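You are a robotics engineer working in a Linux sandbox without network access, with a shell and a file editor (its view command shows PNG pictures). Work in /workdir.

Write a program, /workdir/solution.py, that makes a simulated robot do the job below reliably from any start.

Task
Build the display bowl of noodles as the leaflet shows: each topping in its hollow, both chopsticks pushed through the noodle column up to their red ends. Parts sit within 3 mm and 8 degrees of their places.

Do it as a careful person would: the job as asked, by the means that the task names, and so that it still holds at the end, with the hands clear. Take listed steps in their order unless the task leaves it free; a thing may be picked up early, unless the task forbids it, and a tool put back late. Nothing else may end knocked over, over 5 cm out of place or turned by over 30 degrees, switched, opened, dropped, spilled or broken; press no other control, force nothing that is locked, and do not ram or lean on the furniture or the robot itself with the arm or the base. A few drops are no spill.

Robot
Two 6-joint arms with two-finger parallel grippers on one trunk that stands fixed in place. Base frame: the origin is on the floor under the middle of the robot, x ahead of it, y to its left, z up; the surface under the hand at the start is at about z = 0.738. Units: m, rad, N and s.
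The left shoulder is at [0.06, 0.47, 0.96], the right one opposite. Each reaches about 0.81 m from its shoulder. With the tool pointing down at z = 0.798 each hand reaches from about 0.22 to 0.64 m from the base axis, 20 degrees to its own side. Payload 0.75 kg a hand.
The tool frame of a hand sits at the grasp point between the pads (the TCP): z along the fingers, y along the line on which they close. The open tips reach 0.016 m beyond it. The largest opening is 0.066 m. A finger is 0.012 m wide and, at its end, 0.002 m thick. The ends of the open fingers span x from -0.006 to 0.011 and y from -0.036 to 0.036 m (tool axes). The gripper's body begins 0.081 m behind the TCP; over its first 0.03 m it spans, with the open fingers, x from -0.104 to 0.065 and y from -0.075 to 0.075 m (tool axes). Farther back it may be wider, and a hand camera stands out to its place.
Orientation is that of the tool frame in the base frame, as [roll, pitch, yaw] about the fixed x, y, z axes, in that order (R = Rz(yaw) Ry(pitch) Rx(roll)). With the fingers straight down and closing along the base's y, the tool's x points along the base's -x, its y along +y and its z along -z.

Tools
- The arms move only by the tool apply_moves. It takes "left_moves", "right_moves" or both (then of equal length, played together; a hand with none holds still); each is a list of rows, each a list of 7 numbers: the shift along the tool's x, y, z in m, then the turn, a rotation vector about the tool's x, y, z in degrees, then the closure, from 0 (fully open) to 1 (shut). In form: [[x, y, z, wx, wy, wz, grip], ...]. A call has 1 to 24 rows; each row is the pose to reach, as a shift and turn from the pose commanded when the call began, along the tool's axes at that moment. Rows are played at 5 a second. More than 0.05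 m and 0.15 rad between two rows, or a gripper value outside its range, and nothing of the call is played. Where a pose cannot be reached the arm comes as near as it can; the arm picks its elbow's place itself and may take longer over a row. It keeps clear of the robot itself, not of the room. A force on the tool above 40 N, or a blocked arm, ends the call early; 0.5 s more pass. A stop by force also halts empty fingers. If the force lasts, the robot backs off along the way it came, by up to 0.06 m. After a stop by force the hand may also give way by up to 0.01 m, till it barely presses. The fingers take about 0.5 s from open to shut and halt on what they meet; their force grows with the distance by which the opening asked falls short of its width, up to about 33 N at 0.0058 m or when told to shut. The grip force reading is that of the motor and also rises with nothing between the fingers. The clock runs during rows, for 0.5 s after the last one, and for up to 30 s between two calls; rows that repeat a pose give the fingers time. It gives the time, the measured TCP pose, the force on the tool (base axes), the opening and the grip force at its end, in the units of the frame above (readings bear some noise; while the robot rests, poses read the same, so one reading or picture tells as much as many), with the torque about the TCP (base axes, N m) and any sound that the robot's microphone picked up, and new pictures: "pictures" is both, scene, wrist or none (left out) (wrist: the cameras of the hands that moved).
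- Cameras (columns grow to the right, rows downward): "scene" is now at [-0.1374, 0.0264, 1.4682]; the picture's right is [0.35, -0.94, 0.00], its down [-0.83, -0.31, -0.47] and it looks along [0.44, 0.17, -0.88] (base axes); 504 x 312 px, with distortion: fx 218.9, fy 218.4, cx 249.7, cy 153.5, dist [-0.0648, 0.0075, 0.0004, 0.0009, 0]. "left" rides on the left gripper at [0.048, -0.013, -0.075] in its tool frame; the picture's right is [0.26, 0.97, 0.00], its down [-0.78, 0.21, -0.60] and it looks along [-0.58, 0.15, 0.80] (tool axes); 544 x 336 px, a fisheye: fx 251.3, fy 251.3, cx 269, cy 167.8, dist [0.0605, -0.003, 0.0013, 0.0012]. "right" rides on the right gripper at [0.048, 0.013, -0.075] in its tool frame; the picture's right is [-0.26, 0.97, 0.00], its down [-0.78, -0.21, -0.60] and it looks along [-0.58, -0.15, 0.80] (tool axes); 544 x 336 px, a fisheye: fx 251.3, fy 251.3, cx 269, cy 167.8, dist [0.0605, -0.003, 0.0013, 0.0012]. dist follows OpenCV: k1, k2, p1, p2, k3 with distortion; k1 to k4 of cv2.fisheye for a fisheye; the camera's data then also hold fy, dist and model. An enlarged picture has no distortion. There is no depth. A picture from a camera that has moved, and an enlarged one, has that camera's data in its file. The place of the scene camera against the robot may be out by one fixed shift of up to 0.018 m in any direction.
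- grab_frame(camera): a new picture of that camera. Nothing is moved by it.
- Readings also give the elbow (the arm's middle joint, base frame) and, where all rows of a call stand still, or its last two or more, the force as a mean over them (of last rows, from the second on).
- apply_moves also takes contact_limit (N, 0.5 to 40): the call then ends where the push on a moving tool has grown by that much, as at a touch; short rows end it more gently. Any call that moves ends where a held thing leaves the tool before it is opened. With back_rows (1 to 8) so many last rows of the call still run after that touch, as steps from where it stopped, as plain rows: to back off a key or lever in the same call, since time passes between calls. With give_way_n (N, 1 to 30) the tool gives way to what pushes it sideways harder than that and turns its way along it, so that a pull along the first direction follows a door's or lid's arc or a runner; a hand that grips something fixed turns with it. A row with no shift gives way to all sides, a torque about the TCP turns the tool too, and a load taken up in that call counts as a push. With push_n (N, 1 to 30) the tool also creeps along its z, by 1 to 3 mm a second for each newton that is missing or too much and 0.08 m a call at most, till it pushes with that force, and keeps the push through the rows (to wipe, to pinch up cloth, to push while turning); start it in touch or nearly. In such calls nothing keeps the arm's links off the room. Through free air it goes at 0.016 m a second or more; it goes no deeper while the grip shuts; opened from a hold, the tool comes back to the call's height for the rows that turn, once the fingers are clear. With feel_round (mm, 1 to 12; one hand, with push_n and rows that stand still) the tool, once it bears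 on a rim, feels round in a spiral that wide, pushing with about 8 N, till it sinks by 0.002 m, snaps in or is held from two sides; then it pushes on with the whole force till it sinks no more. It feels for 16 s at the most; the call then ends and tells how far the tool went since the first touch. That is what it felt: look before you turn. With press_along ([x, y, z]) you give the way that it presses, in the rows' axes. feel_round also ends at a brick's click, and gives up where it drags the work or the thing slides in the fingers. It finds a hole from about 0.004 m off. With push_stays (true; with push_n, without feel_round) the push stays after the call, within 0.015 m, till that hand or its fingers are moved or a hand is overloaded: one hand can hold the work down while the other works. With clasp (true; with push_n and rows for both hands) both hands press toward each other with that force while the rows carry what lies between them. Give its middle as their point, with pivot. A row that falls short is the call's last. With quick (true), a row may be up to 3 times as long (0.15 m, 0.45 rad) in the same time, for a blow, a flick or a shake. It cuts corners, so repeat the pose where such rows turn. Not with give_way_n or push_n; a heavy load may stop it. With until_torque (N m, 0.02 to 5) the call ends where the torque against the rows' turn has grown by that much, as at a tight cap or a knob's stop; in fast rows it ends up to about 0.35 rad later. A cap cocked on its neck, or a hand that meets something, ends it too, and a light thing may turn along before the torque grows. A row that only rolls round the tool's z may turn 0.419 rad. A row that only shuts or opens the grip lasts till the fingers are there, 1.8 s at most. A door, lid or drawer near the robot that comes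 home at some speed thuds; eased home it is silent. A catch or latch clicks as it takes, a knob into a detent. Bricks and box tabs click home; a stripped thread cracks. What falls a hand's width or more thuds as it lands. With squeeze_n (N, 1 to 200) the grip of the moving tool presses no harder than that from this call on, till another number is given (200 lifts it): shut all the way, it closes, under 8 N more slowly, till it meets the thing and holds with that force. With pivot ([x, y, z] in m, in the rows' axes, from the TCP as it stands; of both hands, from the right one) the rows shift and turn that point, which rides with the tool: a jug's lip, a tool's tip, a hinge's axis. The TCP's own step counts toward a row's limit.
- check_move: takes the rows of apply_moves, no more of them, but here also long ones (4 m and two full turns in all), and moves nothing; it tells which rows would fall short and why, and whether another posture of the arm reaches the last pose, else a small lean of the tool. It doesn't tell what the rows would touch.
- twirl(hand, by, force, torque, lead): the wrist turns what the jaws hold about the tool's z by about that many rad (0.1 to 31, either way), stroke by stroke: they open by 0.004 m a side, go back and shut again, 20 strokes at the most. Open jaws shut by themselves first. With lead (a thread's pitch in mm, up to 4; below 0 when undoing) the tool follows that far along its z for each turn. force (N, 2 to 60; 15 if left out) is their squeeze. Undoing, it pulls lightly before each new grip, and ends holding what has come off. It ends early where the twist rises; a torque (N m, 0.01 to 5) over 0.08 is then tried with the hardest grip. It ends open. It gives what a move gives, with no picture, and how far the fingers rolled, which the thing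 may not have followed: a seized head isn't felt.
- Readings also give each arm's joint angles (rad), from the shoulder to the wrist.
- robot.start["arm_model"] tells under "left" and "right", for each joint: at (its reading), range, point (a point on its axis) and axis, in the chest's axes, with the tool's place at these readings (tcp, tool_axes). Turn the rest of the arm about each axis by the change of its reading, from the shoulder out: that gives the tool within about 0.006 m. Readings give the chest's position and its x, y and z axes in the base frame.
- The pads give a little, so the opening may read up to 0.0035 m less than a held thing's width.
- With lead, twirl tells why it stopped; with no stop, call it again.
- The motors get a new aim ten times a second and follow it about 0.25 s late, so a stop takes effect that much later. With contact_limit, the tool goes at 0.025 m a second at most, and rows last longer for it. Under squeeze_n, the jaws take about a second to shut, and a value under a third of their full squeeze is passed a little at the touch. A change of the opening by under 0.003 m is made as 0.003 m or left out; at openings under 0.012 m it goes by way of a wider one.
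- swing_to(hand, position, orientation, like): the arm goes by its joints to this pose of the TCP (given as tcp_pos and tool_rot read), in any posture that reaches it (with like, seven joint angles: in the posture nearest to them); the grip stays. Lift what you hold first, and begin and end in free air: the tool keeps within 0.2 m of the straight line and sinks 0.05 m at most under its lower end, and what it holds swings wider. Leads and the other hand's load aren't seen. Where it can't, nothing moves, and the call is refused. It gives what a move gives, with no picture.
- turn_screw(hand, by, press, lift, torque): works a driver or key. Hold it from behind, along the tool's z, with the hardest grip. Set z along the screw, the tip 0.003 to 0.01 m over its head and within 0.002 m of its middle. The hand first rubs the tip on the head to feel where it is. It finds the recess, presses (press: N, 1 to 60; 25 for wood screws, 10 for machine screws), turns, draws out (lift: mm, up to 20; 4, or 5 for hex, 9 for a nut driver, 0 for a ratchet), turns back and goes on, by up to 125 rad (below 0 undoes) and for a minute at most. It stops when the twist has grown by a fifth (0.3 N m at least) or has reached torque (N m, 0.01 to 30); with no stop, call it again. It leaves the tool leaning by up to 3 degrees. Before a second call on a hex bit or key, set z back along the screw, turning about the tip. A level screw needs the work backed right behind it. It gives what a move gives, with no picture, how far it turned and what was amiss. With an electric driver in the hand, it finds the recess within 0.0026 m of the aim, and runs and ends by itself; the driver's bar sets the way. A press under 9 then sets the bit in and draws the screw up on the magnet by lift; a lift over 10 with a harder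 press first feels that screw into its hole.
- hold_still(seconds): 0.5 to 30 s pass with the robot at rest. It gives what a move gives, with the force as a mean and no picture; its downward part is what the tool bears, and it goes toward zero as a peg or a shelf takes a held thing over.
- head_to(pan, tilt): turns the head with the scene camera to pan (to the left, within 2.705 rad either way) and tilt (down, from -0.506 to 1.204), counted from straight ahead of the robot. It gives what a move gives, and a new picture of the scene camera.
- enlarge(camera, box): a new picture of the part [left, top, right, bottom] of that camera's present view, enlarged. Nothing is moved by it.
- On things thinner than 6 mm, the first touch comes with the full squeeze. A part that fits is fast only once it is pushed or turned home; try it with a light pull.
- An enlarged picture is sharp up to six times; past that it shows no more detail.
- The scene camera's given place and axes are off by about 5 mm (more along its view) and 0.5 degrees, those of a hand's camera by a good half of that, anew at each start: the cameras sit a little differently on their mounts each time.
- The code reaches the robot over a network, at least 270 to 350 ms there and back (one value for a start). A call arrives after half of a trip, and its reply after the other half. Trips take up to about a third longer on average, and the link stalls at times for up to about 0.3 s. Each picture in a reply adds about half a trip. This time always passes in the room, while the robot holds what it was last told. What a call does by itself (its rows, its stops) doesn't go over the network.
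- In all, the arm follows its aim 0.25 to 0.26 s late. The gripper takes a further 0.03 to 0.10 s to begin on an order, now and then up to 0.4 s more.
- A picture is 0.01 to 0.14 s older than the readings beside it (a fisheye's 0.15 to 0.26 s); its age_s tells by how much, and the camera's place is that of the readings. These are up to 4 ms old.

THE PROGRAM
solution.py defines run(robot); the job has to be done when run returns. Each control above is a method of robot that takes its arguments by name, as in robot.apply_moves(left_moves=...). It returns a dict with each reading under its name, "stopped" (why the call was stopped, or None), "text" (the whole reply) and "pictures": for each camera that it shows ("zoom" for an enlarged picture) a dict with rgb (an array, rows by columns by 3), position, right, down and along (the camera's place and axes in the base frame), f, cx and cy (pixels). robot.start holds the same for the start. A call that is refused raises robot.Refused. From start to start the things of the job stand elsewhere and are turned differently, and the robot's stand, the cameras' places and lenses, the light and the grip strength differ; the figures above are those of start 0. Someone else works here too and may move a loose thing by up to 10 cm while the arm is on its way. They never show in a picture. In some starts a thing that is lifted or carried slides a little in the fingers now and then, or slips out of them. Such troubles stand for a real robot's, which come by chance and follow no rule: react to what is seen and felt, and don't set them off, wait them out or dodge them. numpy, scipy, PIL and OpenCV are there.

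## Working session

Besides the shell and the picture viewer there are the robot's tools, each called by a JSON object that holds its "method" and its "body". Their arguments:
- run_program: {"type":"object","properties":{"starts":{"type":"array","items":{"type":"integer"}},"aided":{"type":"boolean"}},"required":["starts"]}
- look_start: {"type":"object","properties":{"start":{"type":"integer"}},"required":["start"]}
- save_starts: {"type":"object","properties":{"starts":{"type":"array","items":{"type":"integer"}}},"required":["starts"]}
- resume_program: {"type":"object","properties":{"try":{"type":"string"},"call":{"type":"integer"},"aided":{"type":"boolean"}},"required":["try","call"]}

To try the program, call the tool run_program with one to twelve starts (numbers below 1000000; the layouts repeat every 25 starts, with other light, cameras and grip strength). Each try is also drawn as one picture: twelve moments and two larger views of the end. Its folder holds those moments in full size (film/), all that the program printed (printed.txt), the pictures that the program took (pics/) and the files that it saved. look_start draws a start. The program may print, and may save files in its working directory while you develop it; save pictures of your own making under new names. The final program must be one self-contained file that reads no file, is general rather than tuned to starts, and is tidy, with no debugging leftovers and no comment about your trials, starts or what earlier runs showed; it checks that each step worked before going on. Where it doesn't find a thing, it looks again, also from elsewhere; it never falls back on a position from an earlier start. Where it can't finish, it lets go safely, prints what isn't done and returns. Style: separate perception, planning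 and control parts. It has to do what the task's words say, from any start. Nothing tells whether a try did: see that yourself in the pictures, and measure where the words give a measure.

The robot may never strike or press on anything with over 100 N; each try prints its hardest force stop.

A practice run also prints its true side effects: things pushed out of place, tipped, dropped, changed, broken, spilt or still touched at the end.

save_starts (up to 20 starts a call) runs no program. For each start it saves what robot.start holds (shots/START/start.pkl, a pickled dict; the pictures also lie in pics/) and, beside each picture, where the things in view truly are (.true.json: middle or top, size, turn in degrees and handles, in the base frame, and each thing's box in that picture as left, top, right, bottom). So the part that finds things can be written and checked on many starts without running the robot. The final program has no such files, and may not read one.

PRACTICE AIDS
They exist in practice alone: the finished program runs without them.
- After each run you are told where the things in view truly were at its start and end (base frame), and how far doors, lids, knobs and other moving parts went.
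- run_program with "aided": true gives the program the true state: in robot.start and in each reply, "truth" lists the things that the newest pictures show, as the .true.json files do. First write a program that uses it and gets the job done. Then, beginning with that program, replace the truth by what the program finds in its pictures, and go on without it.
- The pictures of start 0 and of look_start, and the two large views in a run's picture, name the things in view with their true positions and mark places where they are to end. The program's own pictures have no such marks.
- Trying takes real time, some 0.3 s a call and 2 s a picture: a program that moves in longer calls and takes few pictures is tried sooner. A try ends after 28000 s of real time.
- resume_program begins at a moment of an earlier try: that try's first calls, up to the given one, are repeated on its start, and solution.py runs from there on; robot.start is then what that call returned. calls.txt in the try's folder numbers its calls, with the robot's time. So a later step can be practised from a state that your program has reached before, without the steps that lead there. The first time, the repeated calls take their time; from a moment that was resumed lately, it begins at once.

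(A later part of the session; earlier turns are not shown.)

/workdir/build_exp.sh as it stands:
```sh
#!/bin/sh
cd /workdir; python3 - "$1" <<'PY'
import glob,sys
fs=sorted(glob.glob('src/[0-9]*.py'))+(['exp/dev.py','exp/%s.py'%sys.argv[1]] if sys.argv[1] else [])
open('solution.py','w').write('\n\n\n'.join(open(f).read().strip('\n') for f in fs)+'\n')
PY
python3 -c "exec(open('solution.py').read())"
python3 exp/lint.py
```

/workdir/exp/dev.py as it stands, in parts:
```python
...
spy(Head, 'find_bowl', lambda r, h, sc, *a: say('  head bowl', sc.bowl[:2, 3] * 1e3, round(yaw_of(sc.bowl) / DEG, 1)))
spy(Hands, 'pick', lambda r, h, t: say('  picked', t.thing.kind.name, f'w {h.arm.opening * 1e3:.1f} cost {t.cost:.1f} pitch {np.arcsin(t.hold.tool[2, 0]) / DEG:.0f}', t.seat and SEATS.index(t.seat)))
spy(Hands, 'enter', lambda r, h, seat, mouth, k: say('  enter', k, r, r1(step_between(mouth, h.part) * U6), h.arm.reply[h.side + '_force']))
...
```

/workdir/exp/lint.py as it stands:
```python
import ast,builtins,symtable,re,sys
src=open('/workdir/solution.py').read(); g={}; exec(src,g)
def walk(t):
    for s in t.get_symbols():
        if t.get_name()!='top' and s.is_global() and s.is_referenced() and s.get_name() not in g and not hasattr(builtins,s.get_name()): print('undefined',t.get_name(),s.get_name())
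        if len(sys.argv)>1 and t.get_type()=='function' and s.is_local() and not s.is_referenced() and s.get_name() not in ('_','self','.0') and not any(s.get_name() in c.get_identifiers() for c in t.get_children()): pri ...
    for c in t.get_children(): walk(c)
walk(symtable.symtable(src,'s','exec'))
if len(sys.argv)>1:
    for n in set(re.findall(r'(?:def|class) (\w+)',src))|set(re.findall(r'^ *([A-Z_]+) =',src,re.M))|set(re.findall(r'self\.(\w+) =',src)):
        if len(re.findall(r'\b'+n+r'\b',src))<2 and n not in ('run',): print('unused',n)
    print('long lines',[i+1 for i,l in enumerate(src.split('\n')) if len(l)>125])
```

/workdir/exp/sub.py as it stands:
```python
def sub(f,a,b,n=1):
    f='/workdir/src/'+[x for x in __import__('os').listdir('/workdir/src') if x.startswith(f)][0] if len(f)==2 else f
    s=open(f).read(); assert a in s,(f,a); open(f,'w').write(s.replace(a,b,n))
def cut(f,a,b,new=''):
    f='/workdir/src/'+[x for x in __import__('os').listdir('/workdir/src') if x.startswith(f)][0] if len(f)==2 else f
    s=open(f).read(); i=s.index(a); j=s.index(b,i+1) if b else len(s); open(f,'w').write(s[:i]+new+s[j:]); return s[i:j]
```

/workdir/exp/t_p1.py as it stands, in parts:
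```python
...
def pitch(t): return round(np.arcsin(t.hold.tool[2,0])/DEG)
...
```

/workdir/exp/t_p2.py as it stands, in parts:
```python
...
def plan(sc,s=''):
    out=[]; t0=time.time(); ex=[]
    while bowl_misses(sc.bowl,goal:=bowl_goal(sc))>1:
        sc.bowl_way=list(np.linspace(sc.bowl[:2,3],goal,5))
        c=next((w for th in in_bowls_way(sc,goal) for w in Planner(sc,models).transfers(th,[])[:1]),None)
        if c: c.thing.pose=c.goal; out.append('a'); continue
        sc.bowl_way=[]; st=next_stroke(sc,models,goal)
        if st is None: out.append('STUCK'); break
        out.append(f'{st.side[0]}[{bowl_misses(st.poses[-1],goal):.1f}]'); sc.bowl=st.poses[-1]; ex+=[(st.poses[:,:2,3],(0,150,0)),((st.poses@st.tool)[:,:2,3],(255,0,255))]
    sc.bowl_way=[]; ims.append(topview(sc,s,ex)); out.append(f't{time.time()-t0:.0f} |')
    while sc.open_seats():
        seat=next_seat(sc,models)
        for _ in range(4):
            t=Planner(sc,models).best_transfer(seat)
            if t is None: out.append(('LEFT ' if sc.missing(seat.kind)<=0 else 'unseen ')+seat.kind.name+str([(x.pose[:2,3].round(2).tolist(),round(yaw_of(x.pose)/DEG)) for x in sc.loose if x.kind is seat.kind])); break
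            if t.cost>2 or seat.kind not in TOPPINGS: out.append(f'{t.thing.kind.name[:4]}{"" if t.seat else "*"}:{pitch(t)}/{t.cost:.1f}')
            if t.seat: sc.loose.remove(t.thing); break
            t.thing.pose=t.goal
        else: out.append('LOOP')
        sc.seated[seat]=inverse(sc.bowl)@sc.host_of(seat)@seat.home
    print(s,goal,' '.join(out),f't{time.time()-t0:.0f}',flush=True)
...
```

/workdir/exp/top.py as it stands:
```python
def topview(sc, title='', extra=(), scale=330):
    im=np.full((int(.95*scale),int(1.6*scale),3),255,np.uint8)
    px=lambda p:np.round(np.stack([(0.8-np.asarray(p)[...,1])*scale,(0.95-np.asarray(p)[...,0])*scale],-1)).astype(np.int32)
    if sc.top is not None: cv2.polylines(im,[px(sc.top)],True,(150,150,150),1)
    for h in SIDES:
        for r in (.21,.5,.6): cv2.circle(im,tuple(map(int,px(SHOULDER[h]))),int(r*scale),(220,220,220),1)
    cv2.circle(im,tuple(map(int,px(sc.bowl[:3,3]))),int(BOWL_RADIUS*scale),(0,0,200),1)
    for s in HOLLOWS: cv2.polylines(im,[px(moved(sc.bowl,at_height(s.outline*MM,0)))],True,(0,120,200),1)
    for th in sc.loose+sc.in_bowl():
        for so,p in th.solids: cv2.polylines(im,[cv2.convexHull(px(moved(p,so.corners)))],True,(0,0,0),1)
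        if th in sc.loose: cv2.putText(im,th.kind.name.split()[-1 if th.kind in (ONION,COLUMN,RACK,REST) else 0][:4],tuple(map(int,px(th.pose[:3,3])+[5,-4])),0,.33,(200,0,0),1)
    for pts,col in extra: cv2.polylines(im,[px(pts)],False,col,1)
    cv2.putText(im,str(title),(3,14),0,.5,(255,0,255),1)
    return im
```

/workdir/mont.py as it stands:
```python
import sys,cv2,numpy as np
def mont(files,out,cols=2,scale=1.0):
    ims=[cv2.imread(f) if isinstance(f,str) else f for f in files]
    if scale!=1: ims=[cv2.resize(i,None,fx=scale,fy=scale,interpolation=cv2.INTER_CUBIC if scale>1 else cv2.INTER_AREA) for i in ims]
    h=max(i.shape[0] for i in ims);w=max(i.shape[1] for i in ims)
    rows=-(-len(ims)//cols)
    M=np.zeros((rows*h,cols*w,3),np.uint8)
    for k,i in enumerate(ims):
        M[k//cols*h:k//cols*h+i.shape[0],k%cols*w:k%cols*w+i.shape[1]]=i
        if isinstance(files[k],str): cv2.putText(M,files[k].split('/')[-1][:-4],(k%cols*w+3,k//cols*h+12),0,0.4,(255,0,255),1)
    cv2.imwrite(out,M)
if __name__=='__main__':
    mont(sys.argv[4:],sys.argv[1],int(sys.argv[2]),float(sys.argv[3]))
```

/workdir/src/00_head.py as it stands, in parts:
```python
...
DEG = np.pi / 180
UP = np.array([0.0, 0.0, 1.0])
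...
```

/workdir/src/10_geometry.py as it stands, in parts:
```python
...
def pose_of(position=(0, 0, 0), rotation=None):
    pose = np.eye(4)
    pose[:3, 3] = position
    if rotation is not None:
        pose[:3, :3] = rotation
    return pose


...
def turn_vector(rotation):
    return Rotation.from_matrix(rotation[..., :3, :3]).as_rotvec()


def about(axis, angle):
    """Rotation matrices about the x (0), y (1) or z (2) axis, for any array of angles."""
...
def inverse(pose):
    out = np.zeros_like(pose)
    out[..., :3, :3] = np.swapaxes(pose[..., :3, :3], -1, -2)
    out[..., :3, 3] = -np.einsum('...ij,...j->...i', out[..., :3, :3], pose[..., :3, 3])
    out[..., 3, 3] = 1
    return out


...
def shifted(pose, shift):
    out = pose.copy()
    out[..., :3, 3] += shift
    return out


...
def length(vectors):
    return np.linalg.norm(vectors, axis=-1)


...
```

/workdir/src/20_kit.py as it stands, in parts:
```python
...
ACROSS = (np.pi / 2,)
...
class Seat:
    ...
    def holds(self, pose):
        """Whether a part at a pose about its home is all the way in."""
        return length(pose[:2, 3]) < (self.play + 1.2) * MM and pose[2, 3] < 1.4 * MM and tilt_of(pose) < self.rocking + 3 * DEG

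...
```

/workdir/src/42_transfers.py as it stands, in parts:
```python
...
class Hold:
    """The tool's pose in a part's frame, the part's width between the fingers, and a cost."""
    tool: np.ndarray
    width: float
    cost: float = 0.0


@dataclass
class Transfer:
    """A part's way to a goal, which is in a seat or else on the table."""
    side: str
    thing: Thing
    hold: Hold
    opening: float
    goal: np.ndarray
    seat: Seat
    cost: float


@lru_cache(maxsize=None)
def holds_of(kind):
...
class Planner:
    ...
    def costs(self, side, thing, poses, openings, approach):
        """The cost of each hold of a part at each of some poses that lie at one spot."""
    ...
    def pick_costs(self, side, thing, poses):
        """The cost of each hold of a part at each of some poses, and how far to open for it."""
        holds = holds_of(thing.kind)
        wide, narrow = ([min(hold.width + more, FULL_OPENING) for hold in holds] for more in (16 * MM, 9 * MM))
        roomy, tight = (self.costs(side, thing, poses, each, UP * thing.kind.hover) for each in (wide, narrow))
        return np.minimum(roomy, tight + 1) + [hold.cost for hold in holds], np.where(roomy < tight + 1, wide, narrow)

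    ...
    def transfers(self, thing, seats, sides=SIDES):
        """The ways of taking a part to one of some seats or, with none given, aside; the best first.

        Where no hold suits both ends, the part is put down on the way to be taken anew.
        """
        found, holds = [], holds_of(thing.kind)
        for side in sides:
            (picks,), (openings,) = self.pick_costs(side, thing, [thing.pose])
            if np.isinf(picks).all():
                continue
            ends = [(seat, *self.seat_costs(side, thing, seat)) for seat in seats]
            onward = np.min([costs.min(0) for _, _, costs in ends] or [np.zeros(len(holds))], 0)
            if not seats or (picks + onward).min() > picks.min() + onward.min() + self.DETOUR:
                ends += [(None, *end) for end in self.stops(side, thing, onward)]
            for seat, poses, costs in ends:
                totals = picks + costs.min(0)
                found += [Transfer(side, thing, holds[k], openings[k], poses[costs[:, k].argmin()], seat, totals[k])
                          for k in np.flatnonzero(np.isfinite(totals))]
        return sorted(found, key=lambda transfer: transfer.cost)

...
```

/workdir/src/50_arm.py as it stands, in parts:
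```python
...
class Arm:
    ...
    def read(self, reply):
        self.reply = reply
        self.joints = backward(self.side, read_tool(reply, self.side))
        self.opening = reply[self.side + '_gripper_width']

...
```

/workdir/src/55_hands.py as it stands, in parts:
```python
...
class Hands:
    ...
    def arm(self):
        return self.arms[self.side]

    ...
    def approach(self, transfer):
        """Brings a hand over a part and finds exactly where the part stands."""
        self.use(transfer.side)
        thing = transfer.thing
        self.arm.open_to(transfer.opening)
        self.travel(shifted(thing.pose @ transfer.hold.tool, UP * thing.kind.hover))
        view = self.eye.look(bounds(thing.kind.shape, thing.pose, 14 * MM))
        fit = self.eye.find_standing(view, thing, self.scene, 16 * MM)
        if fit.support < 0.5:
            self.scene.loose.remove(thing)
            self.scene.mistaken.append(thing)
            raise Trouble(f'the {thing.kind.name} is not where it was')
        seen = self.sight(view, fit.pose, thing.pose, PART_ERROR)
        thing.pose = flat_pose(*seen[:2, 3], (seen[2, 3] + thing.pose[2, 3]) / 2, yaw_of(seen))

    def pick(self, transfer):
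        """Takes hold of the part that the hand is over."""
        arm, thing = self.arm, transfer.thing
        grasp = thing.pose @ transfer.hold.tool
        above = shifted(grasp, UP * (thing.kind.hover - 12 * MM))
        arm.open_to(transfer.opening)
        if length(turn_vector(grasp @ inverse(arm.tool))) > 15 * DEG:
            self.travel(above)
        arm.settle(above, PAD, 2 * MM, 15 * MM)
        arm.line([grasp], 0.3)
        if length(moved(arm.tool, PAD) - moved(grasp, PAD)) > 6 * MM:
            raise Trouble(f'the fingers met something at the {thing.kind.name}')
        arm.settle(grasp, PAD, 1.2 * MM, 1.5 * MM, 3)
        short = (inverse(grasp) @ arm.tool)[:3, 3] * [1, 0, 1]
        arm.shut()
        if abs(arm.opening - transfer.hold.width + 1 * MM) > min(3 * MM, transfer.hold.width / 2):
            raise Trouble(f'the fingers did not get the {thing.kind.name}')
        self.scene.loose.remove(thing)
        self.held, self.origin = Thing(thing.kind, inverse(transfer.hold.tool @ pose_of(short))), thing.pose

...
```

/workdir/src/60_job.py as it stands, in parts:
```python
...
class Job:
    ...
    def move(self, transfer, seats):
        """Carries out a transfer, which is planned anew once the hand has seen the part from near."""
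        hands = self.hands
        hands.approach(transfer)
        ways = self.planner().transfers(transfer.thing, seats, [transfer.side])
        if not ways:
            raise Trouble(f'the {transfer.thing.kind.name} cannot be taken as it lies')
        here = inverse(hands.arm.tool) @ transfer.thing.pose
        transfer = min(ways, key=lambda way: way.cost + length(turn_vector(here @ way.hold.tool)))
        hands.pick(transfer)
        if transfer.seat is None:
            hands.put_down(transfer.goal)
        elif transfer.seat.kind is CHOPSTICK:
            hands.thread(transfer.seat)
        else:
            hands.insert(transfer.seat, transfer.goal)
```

```bash
cd /workdir && python3 - <<'E'
exec(open('exp/sub.py').read())
sub('42','''    """A part's way to a goal, which is in a seat or else on the table."""
    side: str
    thing: Thing
    hold: Hold
''','''    """A part's way to a goal, which is in a seat or else on the table.

    The bank is how the part rolls over as the fingers shut on it.
    """
    side: str
    thing: Thing
    hold: Hold
    bank: np.ndarray
''')
sub('42','''    cost: float


@lru''','''    cost: float

    @property
    def grasp(self):
        return self.thing.pose @ self.bank @ self.hold.tool


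def banks_of(kind):
    """The ways, with their costs, in which a thin part can give way to fingers that come at it aslant."""
    angles = np.array([0, 6, -6, 12, -12] if kind.grips == ACROSS else [0])
    grip = pose_of(UP * kind.grip_at[1])
    return np.array([grip @ pose_of(rotation=about(0, angle * DEG)) @ inverse(grip) for angle in angles]), np.abs(angles) / 3


@lru''')
sub('42','''        found, holds = [], holds_of(thing.kind)
        for side in sides:
            (picks,), (openings,) = self.pick_costs(side, thing, [thing.pose])
            if np.isinf(picks).all():
''','''        found, holds = [], holds_of(thing.kind)
        banks, bank_costs = banks_of(thing.kind)
        for side in sides:
            picks, openings = self.pick_costs(side, thing, thing.pose @ banks)
            picks += bank_costs[:, None]
            best, picks = picks.argmin(0), picks.min(0)
            if np.isinf(picks).all():
''')
sub('42','''                found += [Transfer(side, thing, holds[k], openings[k], poses[costs[:, k].argmin()], seat, totals[k])
                          for k in np.flatnonzero(np.isfinite(totals))]''','''                found += [Transfer(side, thing, holds[k], banks[best[k]], openings[best[k], k], poses[costs[:, k].argmin()],
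                                   seat, totals[k]) for k in np.flatnonzero(np.isfinite(totals))]''')
sub('55','shifted(thing.pose @ transfer.hold.tool, UP','shifted(transfer.grasp, UP')
sub('55','''        arm, thing = self.arm, transfer.thing
        grasp = thing.pose @ transfer.hold.tool
''','''        arm, thing, grasp = self.arm, transfer.thing, transfer.grasp
''')
sub('60','''        here = inverse(hands.arm.tool) @ transfer.thing.pose
        transfer = min(ways, key=lambda way: way.cost + length(turn_vector(here @ way.hold.tool)))''','''        back = inverse(hands.arm.tool)
        transfer = min(ways, key=lambda way: way.cost + length(turn_vector(back @ way.grasp)))''')
sub('exp/t_p2.py','{pitch(t)}/{t.cost:.1f}','{pitch(t)},{np.arcsin(t.bank[2,1])/DEG:.0f}/{t.cost:.1f}')
sub('exp/dev.py',"/ DEG:.0f}', t.seat","/ DEG:.0f} bank {np.arcsin(t.bank[2, 1]) / DEG:.0f}', t.seat")
E
python3 exp/t_p2.py 11 13 3 2; ./build_exp.sh x4; python3 exp/mock.py 17 | tail -1
```

```text
11 [0.35 0.03] r[3.3] r[1.2] l[0.2] t6 | unseen egg half[] seaw:10,0/0.2 seaw:0,0/0.0 nood:10,0/0.2 chop:-30,0/4.0 chop:-30,6/6.4 t12
13 [0.35 0.03] a a a a a a r[8.8] l[0.4] t7 | bamb:20,0/2.2 seaw:30,0/1.6 seaw:30,-12/6.3 nood:10,0/0.2 chop:-30,0/3.9 chop:-30,6/7.6 t13
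3 [0.36 0.03] a a a l[2.7] l[0.5] t5 | bamb:30,0/3.0 pork:-30,0/5.6 swee*:40,0/7.5 seaw:20,-6/2.7 seaw:10,-6/2.3 nood:10,0/0.3 chop:-30,0/4.0 chop:-30,0/4.1 t11
2 [0.35 0.03] l[0.7] t2 | butt:-40,0/6.5 seaw:20,0/0.7 seaw:20,0/1.1 nood:10,0/0.2 chop:-30,0/4.0 chop:-30,0/4.0 t9
Done: all parts sit in their places.;  calls 434 t 748 real 51
```

```bash
cd /workdir && sed -i 's|np.abs(angles) / 3|np.abs(angles) / 2|' src/42_transfers.py && ./build_exp.sh x4
```

```text
(no output)
```

{"method": "run_program", "body": {"starts": [5,13,11]}}

```text
start 5: the program ran to its end; ended at 1386 s after 657 calls; force stops 0; side effects: none; picture: runs/026_start5/film.png
truly, at the start (base frame, m): red display bowl middle [0.469, -0.035, 0.778], turned -98.0 degrees; plastic pork slice middle [0.27, 0.151, 0.744], turned 79.0 degrees; plastic pork slice middle [0.414, 0.45, 0.744], turned 25.0 degrees; plastic pork slice middle [0.368, 0.259, 0.744], turned 129.0 degrees; plastic egg half middle [0.257, 0.084, 0.745], turned -171.0 degrees; plastic egg half middle [0.578, 0.338, 0.745], turned -80.0 degrees; plastic fish cake middle [0.621, 0.133, 0.744], turned -101.0 degrees; plastic fish cake middle [0.639, 0.257, 0.744], turned -87.0 degrees; plastic mushroom middle [0.374, 0.178, 0.746], turned 162.0 degrees; plastic sweetcorn heap middle [0.364, -0.374, 0.744], turned -163.0 degrees; plastic butter cube middle [0.281, -0.401, 0.744], turned 58.0 degrees; plastic spring onion heap middle [0.29, -0.215, 0.744], turned -110.0 degrees; plastic bamboo shoot middle [0.223, -0.214, 0.744], turned 135.0 degrees; plastic bamboo shoot middle [0.235, -0.327, 0.744], turned -43.0 degrees; plastic seaweed sheet middle [0.464, 0.191, 0.774], turned -110.0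 degrees; plastic seaweed sheet middle [0.492, 0.266, 0.774], turned -110.0 degrees
truly, at the end (base frame, m): red display bowl middle [0.361, 0.029, 0.778], turned -81.0 degrees; plastic pork slice middle [0.296, 0.086, 0.81], turned 134.0 degrees; plastic pork slice middle [0.275, 0.024, 0.81], turned -46.0 degrees; plastic pork slice middle [0.354, 0.115, 0.81], turned 135.0 degrees; plastic egg half middle [0.344, -0.056, 0.811], turned 78.0 degrees; plastic egg half middle [0.299, -0.031, 0.811], turned 43.0 degrees; plastic fish cake middle [0.33, 0.05, 0.81], turned -113.0 degrees; plastic fish cake middle [0.335, 0.005, 0.81], turned -120.0 degrees; plastic mushroom middle [0.412, 0.102, 0.812], turned 171.0 degrees; plastic sweetcorn heap middle [0.401, -0.051, 0.81], turned -154.0 degrees; plastic butter cube middle [0.4, -0.05, 0.821], turned -154.0 degrees; plastic spring onion heap middle [0.431, -0.013, 0.81], turned -121.0 degrees; plastic bamboo shoot middle [0.416, 0.06, 0.81], turned 9.0 degrees; plastic bamboo shoot middle [0.42, 0.03, 0.81], turned -171.0 degrees; plastic seaweed sheet middle [0.451, 0.07, 0.822], turned -65.0 degrees; plastic seaweed sheet middle [0.461, 0.016, 0.822], turned -97.0 degrees
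Looking again: the fish cake does not go in.; Done: all parts sit in their places.;  calls 657 t 1385.9 real 2221

start 13: the program ran to its end; ended at 2867 s after 1147 calls; force stops 0; side effects: none; picture: runs/026_start13/film.png
truly, at the start (base frame, m): red display bowl middle [0.576, -0.166, 0.778], turned 103.0 degrees; plastic pork slice middle [0.32, -0.034, 0.743], turned -30.0 degrees; plastic pork slice middle [0.396, 0.206, 0.743], turned -148.0 degrees; plastic pork slice middle [0.509, 0.139, 0.743], turned 69.0 degrees; plastic egg half middle [0.293, 0.27, 0.744], turned 59.0 degrees; plastic egg half middle [0.618, 0.259, 0.744], turned -25.0 degrees; plastic fish cake middle [0.48, 0.071, 0.743], turned -78.0 degrees; plastic fish cake middle [0.396, 0.119, 0.743], turned -158.0 degrees; plastic mushroom middle [0.324, 0.101, 0.746], turned -70.0 degrees; plastic sweetcorn heap middle [0.461, -0.527, 0.743], turned -156.0 degrees; plastic butter cube middle [0.704, -0.42, 0.743], turned -9.0 degrees; plastic spring onion heap middle [0.5, -0.617, 0.743], turned 123.0 degrees; plastic bamboo shoot middle [0.501, -0.389, 0.744], turned 163.0 degrees; plastic bamboo shoot middle [0.445, -0.469, 0.744], turned -160.0 degrees; plastic seaweed sheet middle [0.592, 0.048, 0.773], turned -86.0 degrees; plastic seaweed sheet middle [0.586, 0.127, 0.773], turned -86.0 degrees
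truly, at the end (base frame, m): red display bowl middle [0.335, 0.016, 0.778], turned -81.0 degrees; plastic pork slice middle [0.269, 0.073, 0.809], turned -21.0 degrees; plastic pork slice middle [0.249, 0.011, 0.809], turned 155.0 degrees; plastic pork slice middle [0.328, 0.102, 0.809], turned 67.0 degrees; plastic egg half middle [0.318, -0.068, 0.81], turned 78.0 degrees; plastic egg half middle [0.273, -0.043, 0.81], turned 45.0 degrees; plastic fish cake middle [0.304, 0.037, 0.809], turned 61.0 degrees; plastic fish cake middle [0.309, -0.008, 0.809], turned -164.0 degrees; plastic mushroom middle [0.385, 0.09, 0.812], turned -68.0 degrees; plastic sweetcorn heap middle [0.375, -0.063, 0.809], turned -64.0 degrees; plastic butter cube middle [0.704, -0.42, 0.743], turned -9.0 degrees; plastic spring onion heap middle [0.53, -0.621, 0.751], turned 103.0 degrees; plastic bamboo shoot middle [0.389, 0.047, 0.81], turned 9.0 degrees; plastic bamboo shoot middle [0.394, 0.018, 0.81], turned -171.0 degrees; plastic seaweed sheet middle [0.592, 0.048, 0.773], turned -86.0 degrees; plastic seaweed sheet middle [0.586, 0.127, 0.773], turned -86.0 degrees
Looking again: no hand can bring a spring onion to its place.; Looking again: no hand can bring a spring onion to its place.; Looking again: no hand can bring a spring onion to its place.; Looking again: no hand can bring a spring onion to its place.; Stopped: no hand can bring a spring onion to its place.; Not done: spring onion, seaweed sheet, seaweed sheet, noodle column, butter cube, chopstick, chopstick.;  calls 1147 t 2866.8 real 3117

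start 11: the program ran to its end; ended at 1226 s after 566 calls; force stops 0; side effects: none; picture: runs/026_start11/film.png
truly, at the start (base frame, m): red display bowl middle [0.398, 0.034, 0.781], turned 91.0 degrees; plastic pork slice middle [0.625, 0.403, 0.747], turned -12.0 degrees; plastic pork slice middle [0.281, 0.359, 0.747], turned -18.0 degrees; plastic pork slice middle [0.538, 0.408, 0.747], turned -119.0 degrees; plastic egg half middle [0.332, 0.57, 0.748], turned 173.0 degrees; plastic egg half middle [0.591, 0.073, 0.748], turned 115.0 degrees; plastic fish cake middle [0.452, 0.354, 0.747], turned -81.0 degrees; plastic fish cake middle [0.251, 0.429, 0.747], turned -52.0 degrees; plastic mushroom middle [0.644, 0.271, 0.749], turned 87.0 degrees; plastic sweetcorn heap middle [0.352, -0.406, 0.746], turned -168.0 degrees; plastic butter cube middle [0.494, -0.411, 0.746], turned 23.0 degrees; plastic spring onion heap middle [0.294, -0.418, 0.746], turned 9.0 degrees; plastic bamboo shoot middle [0.327, -0.289, 0.747], turned -76.0 degrees; plastic bamboo shoot middle [0.461, -0.367, 0.747], turned 96.0 degrees; plastic seaweed sheet middle [0.521, 0.238, 0.776], turned -88.0 degrees; plastic seaweed sheet middle [0.519, 0.318, 0.776], turned -88.0 degrees
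truly, at the end (base frame, m): red display bowl middle [0.337, 0.037, 0.781], turned -81.0 degrees; plastic pork slice middle [0.25, 0.034, 0.813], turned -27.0 degrees; plastic pork slice middle [0.272, 0.094, 0.813], turned -49.0 degrees; plastic pork slice middle [0.33, 0.124, 0.813], turned -142.0 degrees; plastic egg half middle [0.275, -0.022, 0.813], turned 44.0 degrees; plastic egg half middle [0.319, -0.047, 0.813], turned 78.0 degrees; plastic fish cake middle [0.311, 0.012, 0.813], turned -120.0 degrees; plastic fish cake middle [0.305, 0.059, 0.813], turned 60.0 degrees; plastic mushroom middle [0.387, 0.111, 0.815], turned -120.0 degrees; plastic sweetcorn heap middle [0.376, -0.042, 0.812], turned -64.0 degrees; plastic butter cube middle [0.376, -0.041, 0.823], turned 116.0 degrees; plastic spring onion heap middle [0.406, -0.005, 0.813], turned 149.0 degrees; plastic bamboo shoot middle [0.396, 0.039, 0.813], turned -172.0 degrees; plastic bamboo shoot middle [0.391, 0.068, 0.813], turned -171.0 degrees; plastic seaweed sheet middle [0.436, 0.025, 0.824], turned -97.0 degrees; plastic seaweed sheet middle [0.427, 0.079, 0.825], turned -65.0 degrees
Looking again: the bamboo shoot is not where it was.; Looking again: the chopstick is not in up to its red end.; Done: all parts sit in their places.;  calls 566 t 1226.0 real 2054
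```

```bash
cd /workdir
for s in 5 13 11; do tail -1 runs/026_start$s/trace.txt; done; grep -n 'MOVE\|Looking\|CUT\|enter [1-9]\|DRAG' runs/026_start13/trace.txt | cut -c1-130 | cut -d: -f2- | head -70
```

```text
real {'swing_to': (2, 4), 'head_to': (1, 1), 'hold_still': (1, 1), 'grab_framescene': (9, 11), 'enlargescene': (44, 77), 'apply_moves': (476, 1720), 'enlargeleft': (69, 90), 'enlargeright': (55, 81)} cpu 233
real {'swing_to': (2, 3), 'head_to': (1, 1), 'hold_still': (1, 1), 'grab_framescene': (16, 14), 'enlargescene': (72, 65), 'apply_moves': (803, 2461), 'enlargeleft': (140, 155), 'enlargeright': (112, 124)} cpu 292
real {'swing_to': (2, 3), 'head_to': (1, 1), 'hold_still': (1, 1), 'grab_framescene': (10, 12), 'enlargescene': (57, 97), 'apply_moves': (387, 1539), 'enlargeleft': (52, 71), 'enlargeright': (56, 85)} cpu 244
[45] MOVE pork slice left (330.0 -32.6) [] t=102.1
[57] MOVE pork slice left (519.6 140.8) [] t=128.5
[72] MOVE pork slice left (406.1 208.4) [] t=152.3
[86] MOVE mushroom left (335.4 103.3) [] t=174.2
[99] MOVE fish cake left (406.7 120.9) [] t=195.0
[113] MOVE fish cake left (495.4 73.2) [] t=218.1
[130] DRAG right [ 448.9  -109.41] 3.3
[144] DRAG left [372.22   2.08] -68.1
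[157] DRAG left [351.73  23.61] -82.3
[169] DRAG left [351.45  26.62] -84.3
[180] DRAG left [351.42  26.64] -84.4
[191] MOVE bamboo shoot right (511.6 -390.9) [2] t=403.8
[212] MOVE bamboo shoot right (456.2 -470.5) [3] t=443.2
[234]   enter 1 True (0.8 0.6 -4.8 0.2 -0.1 0.0) [-12.3, -16.4, 5.9]
[240] MOVE fish cake left (538.9 300.0) [1] t=494.6
[260] MOVE fish cake left (496.9 390.1) [0] t=535.4
[276] MOVE egg half left (302.9 272.1) [5] t=566.1
[294] MOVE egg half left (630.1 261.5) [4] t=598.8
[315] MOVE pork slice left (375.8 253.8) [8] t=637.8
[331] MOVE pork slice left (346.3 375.5) [6] t=668.8
[347] MOVE pork slice left (433.9 312.9) [7] t=698.2
[364] MOVE spring onion right (512.6 -619.1) [10] t=727.5
[386]   enter 1 False (0.7 -0.2 -2.7 -0.4 -0.7 0.2) [-12.3, -17.3, 8.9]
[390]   enter 2 False (3.2 1.1 2.8 -0.0 -1.0 0.2) [11.4, 15.3, 4.3]
[396]   enter 3 False (1.1 -0.3 -2.2 0.0 -0.2 0.2) [-15.3, -19.8, 7.7]
[401]   enter 4 False (2.3 -1.5 -2.8 -0.2 -0.5 0.1) [13.4, 18.1, 0.9]
[406]   enter 5 False (0.0 -0.3 -2.3 -0.1 -0.3 -0.1) [-15.2, -20.6, 5.4]
[410]   enter 6 False (2.5 -1.4 -2.3 0.0 -0.9 -0.3) [14.8, 17.0, -0.1]
[417]   enter 7 False (0.3 -0.6 -2.2 -0.2 -0.2 0.2) [-15.0, -19.3, 5.1]
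Looking again: the spring onion does not go in.
[439] MOVE spring onion right (538.1 -624.2) [10] t=845.6
Looking again: the spring onion is not where it was.
[453] MOVE sweetcorn right (472.0 -528.8) [9] t=863.2
[471] MOVE mushroom left (493.6 224.8) [11] t=901.0
Looking again: no hand can bring a spring onion to its place.
Looking again: no hand can bring a spring onion to its place.
Looking again: no hand can bring a spring onion to its place.
Looking again: no hand can bring a spring onion to its place.
Looking again: no hand can bring a spring onion to its place.
```

View /workdir/runs/026_start5/film.png

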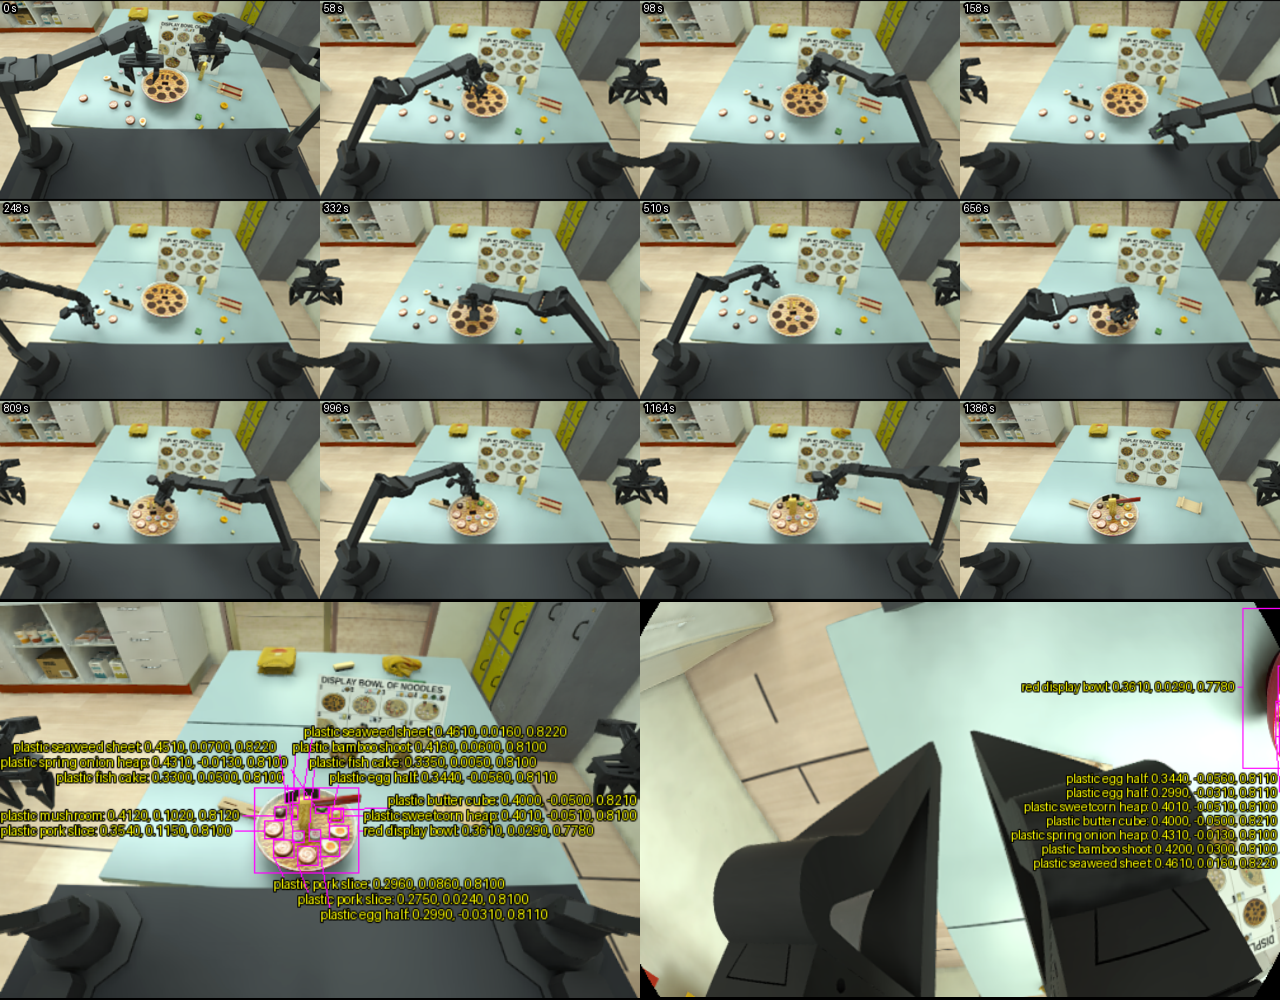

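```bash
cd /workdir; awk -F'[][]' '$2>=364 && $2<=445' runs/026_start13/trace.txt | cut -c1-130; echo; grep -n 'does not go' runs/026_start5/trace.txt; grep -B30 -A14 'does not go' runs/026_start5/trace.txt | cut -c1-130; ls runs/026_start13/v0{36,37,38,41,42,44}* | tr '\n' ' '
```

```text
[364]   bowl (104, '(0.9 0.4 -0.3 -0.1 -0.1 0.4)')
[364]   seated pork slice 0.81 (-0.5 -0.4 -0.2 -0.0 -0.0 0.5)
[364]   askew 0.81 (-0.5 -0.5 -0.3 -0.3 0.1 1.2)
[364] MOVE spring onion right (512.6 -619.1) [10] t=727.5
[368]   standing spring onion 0.84 (-2.5 -2.7 2.8 0.2 -0.2 -1.3)
[374]   picked spring onion w 30.9 cost 0.0 pitch -0 bank 0 10
[377]   held 0.84 (0.0 -1.3 1.5 -1.8 0.2 -0.1) sd (0.2 0.1 0.3 0.6 0.5 0.4)
[377]   bowl (112, '(-1.3 2.2 0.8 -0.4 0.1 0.4)')
[382]   enter 0 False (0.7 0.0 0.8 0.0 -0.4 0.1) [10.4, 12.8, 4.1]
[384]   held 0.84 (-0.1 -0.0 -0.0 -0.2 0.3 0.1) sd (0.2 0.1 0.3 0.6 0.6 0.4)
[384]   bowl (129, '(0.1 0.1 0.2 -0.3 0.1 0.1)')
[386]   enter 1 False (0.7 -0.2 -2.7 -0.4 -0.7 0.2) [-12.3, -17.3, 8.9]
[388]   held 0.84 (-0.0 -0.1 -0.0 -0.4 0.2 -0.0) sd (0.2 0.1 0.3 0.6 0.6 0.4)
[388]   bowl (132, '(-0.1 0.1 -0.0 -0.1 0.1 0.2)')
[390]   enter 2 False (3.2 1.1 2.8 -0.0 -1.0 0.2) [11.4, 15.3, 4.3]
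[392]   held 0.83 (-0.1 -0.1 0.3 -0.0 0.2 0.1) sd (0.2 0.1 0.3 0.6 0.6 0.4)
[392]   bowl (126, '(0.1 0.9 -0.1 -0.1 0.0 1.4)')
[396]   enter 3 False (1.1 -0.3 -2.2 0.0 -0.2 0.2) [-15.3, -19.8, 7.7]
[398]   held 0.83 (-0.0 -0.0 -0.1 -0.3 0.1 0.1) sd (0.2 0.1 0.3 0.6 0.6 0.4)
[398]   bowl (139, '(-0.3 0.1 0.1 -0.1 -0.0 0.2)')
[401]   enter 4 False (2.3 -1.5 -2.8 -0.2 -0.5 0.1) [13.4, 18.1, 0.9]
[403]   held 0.84 (-0.0 -0.2 0.1 -0.8 0.1 -0.1) sd (0.2 0.1 0.4 0.6 0.6 0.4)
[403]   bowl (133, '(-0.7 1.4 -0.3 -0.1 -0.1 1.3)')
[406]   enter 5 False (0.0 -0.3 -2.3 -0.1 -0.3 -0.1) [-15.2, -20.6, 5.4]
[408]   held 0.84 (-0.1 -0.0 0.2 -0.1 0.1 0.0) sd (0.2 0.1 0.4 0.5 0.5 0.4)
[408]   bowl (140, '(-0.0 -0.3 -0.4 -0.0 0.1 0.0)')
[410]   enter 6 False (2.5 -1.4 -2.3 0.0 -0.9 -0.3) [14.8, 17.0, -0.1]
[412]   held 0.81 (-0.1 -0.1 -0.0 -0.7 0.4 0.3) sd (0.2 0.1 0.4 0.4 0.5 0.3)
[412]   bowl (137, '(-0.4 1.1 -0.1 -0.1 0.0 1.2)')
[417]   enter 7 False (0.3 -0.6 -2.2 -0.2 -0.2 0.2) [-15.0, -19.3, 5.1]
[422]   held 0.61 (-0.3 3.1 -2.8 6.6 1.0 0.6) sd (0.2 0.1 0.4 0.4 0.4 0.3)
[426]   let go (665.1 85.7 -37.2) [-0.5, 0.1, 3.9]
[432]   head bowl [345.38  17.57] -80.8
[439]   missing [] 893
[439] MOVE spring onion right (538.1 -624.2) [10] t=845.6
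[442]   standing spring onion 0.15 (-6.4 11.6 -6.7 -0.0 0.0 -1.3)

101:Looking again: the fish cake does not go in.
[192]   bowl (131, '(0.7 0.6 -0.5 -0.0 -0.0 0.3)')
[192]   seated fish cake 0.95 (-0.5 0.4 -0.4 0.0 0.0 0.3)
[192]   askew 0.95 (-0.5 0.4 -0.5 0.0 -0.0 0.5)
[192] MOVE fish cake left (629.9 133.3) [0] t=424.4
[195]   standing fish cake 0.86 (0.2 0.1 -3.5 0.5 0.8 21.8)
[199]   picked fish cake w 28.5 cost 1.6 pitch 30 bank 0 0
[201]   held 0.90 (0.1 0.1 1.5 1.0 -0.3 -1.4) sd (0.2 0.1 0.3 0.8 1.0 1.2)
[201]   bowl (96, '(0.9 0.2 -0.0 -0.1 -0.1 0.7)')
[203]   enter 0 False (-1.2 1.4 -2.5 1.0 -0.1 -0.0) [10.3, -8.1, 9.2]
[205]   held 0.88 (0.2 0.2 -0.0 0.6 -0.3 -0.9) sd (0.2 0.1 0.3 0.8 1.1 1.3)
[205]   bowl (100, '(2.2 0.4 -0.0 0.0 -0.1 0.8)')
[207]   enter 1 False (-0.8 0.1 -2.3 0.2 0.1 0.3) [-15.4, 19.0, 9.7]
[209]   held 0.89 (0.2 0.0 -0.0 0.2 -0.6 -0.3) sd (0.2 0.1 0.3 0.8 1.1 1.2)
[209]   bowl (95, '(-0.2 -0.1 -0.4 -0.0 0.1 0.1)')
[213]   enter 2 False (-0.1 0.5 -2.2 1.2 -0.2 -0.1) [1.4, -2.5, 8.7]
[215]   held 0.91 (-0.0 0.1 0.1 0.3 0.0 -0.8) sd (0.2 0.1 0.3 0.8 1.1 1.2)
[215]   bowl (99, '(-0.2 0.2 0.0 0.0 -0.0 0.1)')
[217]   enter 3 False (-0.6 0.3 -2.2 0.2 0.2 0.0) [-14.6, 17.3, 8.6]
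[219]   held 0.92 (-0.1 0.1 0.3 0.3 0.3 -1.1) sd (0.2 0.1 0.3 0.8 1.1 1.3)
[219]   bowl (98, '(-0.2 0.1 -0.5 -0.0 0.0 0.0)')
[221]   enter 4 False (-0.4 0.5 -1.3 1.4 -0.3 -0.3) [2.7, -1.0, 12.2]
[223]   held 0.92 (0.1 0.0 -0.2 0.1 -0.2 -0.7) sd (0.2 0.1 0.3 0.8 1.1 1.3)
[223]   bowl (96, '(0.3 0.2 -0.2 -0.0 -0.0 0.2)')
[225]   enter 5 False (-0.6 0.1 -1.7 0.3 0.2 -0.1) [-13.3, 16.0, 9.2]
[227]   held 0.90 (0.0 0.1 0.1 0.3 -0.2 -0.9) sd (0.2 0.1 0.5 0.8 1.0 1.2)
[227]   bowl (93, '(0.6 0.3 -0.1 -0.0 0.1 0.2)')
[229]   enter 6 False (-0.5 0.1 -1.7 0.8 -0.2 -0.1) [8.3, -6.2, 10.4]
[231]   held 0.91 (0.1 0.0 -0.4 0.3 -0.4 -0.9) sd (0.6 0.3 1.1 0.8 0.7 1.0)
[231]   bowl (96, '(0.4 0.0 0.1 -0.1 -0.0 0.3)')
[235]   enter 7 False (-1.0 0.3 -2.2 0.4 0.1 -0.2) [-13.6, 16.8, 9.4]
Looking again: the fish cake does not go in.
[239]   held 0.64 (0.6 -0.3 -2.1 1.8 -2.5 -0.7) sd (0.6 0.3 1.2 0.6 1.0 0.9)
[243]   let go (-75.5 270.4 -72.9) [-13.1, 9.4, 27.1]
[250]   head bowl [367.28  27.87] -84.7
[257]   missing [] 983
[257] MOVE fish cake left (627.5 127.6) [0] t=530.3
[261]   standing fish cake 0.88 (0.5 -3.4 -0.9 0.9 0.5 14.2)
[265]   picked fish cake w 28.5 cost 1.8 pitch 20 bank 0 0
[267]   held 0.92 (-1.7 -0.7 1.9 1.0 -0.5 -1.2) sd (0.1 0.1 0.3 0.8 0.7 1.4)
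[267]   bowl (77, '(-0.3 0.8 -0.3 0.1 0.2 0.3)')
[272]   enter 0 False (0.5 0.7 -3.3 0.4 -0.4 -0.3) [-0.9, 1.2, 15.6]
[274]   held 0.90 (-0.1 0.0 -0.2 0.2 0.3 -1.1) sd (0.2 0.1 0.3 0.8 0.8 1.5)
[274]   bowl (80, '(0.1 0.6 -0.0 -0.0 0.1 0.3)')
[278]   enter 1 False (0.3 0.7 -3.5 0.3 -0.3 0.0) [-10.4, 15.1, 8.7]
[280]   held 0.90 (0.1 0.1 0.1 0.2 -0.2 -0.8) sd (0.2 0.1 0.3 0.8 0.8 1.5)
runs/026_start13/v0364_seated0.jpg runs/026_start13/v0364_seated1.jpg runs/026_start13/v0368_stand.jpg runs/026_start13/v0377_held0.jpg runs/026_start13/v0384_held0.jpg runs/026_start13/v0388_held0.jpg runs/026_start13/v0412_held0.jpg runs/026_start13/v0422_held0.jpg runs/026_start13/v0442_stand.jpg 
```

```bash
cd /workdir && python3 mont.py /tmp/a.png 3 0.95 runs/026_start13/v0377_held0.jpg runs/026_start13/v0412_held0.jpg runs/026_start13/v0422_held0.jpg runs/026_start13/v0442_stand.jpg runs/026_start5/v0195_stand.jpg runs/026_start5/v0209_held0.jpg; for s in 5 11 13; do echo $s; grep 'picked\|enter' runs/026_start$s/trace.txt | awk '/picked/{printf "\n%s %s:", $3, $(NF)} /enter/{printf " %s", $7}' | grep -v 'None' | tr '\n' ';'; echo; done
```

```text
5
;bamboo 3: -4.2;bamboo 2: -5.1;fish 1: -4.1;fish 0: -2.5 -2.3 -2.2 -2.2 -1.3 -1.7 -1.7 -2.2;fish 0: -3.3 -3.5 -3.3;egg 5: -4.8;egg 4: -5.0;pork 8: -6.5;pork 7: -4.1;pork 6: -5.4;spring 10: -3.3 1.2 -2.7 1.2 -3.3;sweetcorn 9: -5.1;mushroom 11: -4.7;butter 15: -4.1;seaweed 12: -9.1;seaweed 13: -8.9;noodle 14: -1.9 -6.1;chopstick 16:;chopstick 17:;
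11
;bamboo 2: -3.7 -4.6;fish 1: -5.0;bamboo 3: -5.1;fish 0: -4.8;egg 4: -5.7;egg 5: -5.5;pork 6: -5.9;pork 8: -5.7;pork 7: -5.6;spring 10: -5.0;mushroom 11: -3.6 -3.4 -3.4;sweetcorn 9: -4.2;butter 15: -3.5 -1.9 -3.4;seaweed 12: -10.7;seaweed 13: -9.1;noodle 14: -7.7;chopstick 16:;chopstick 16:;chopstick 17:;
13
;bamboo 2: -4.2;bamboo 3: -0.7 -4.8;fish 1: -4.8;fish 0: -5.6;egg 5: -5.2;egg 4: -5.5;pork 8: -5.3;pork 6: -4.9;pork 7: -5.2;spring 10: 0.8 -2.7 2.8 -2.2 -2.8 -2.3 -2.3 -2.2;sweetcorn 9: -4.6;mushroom 11: -4.6;
```

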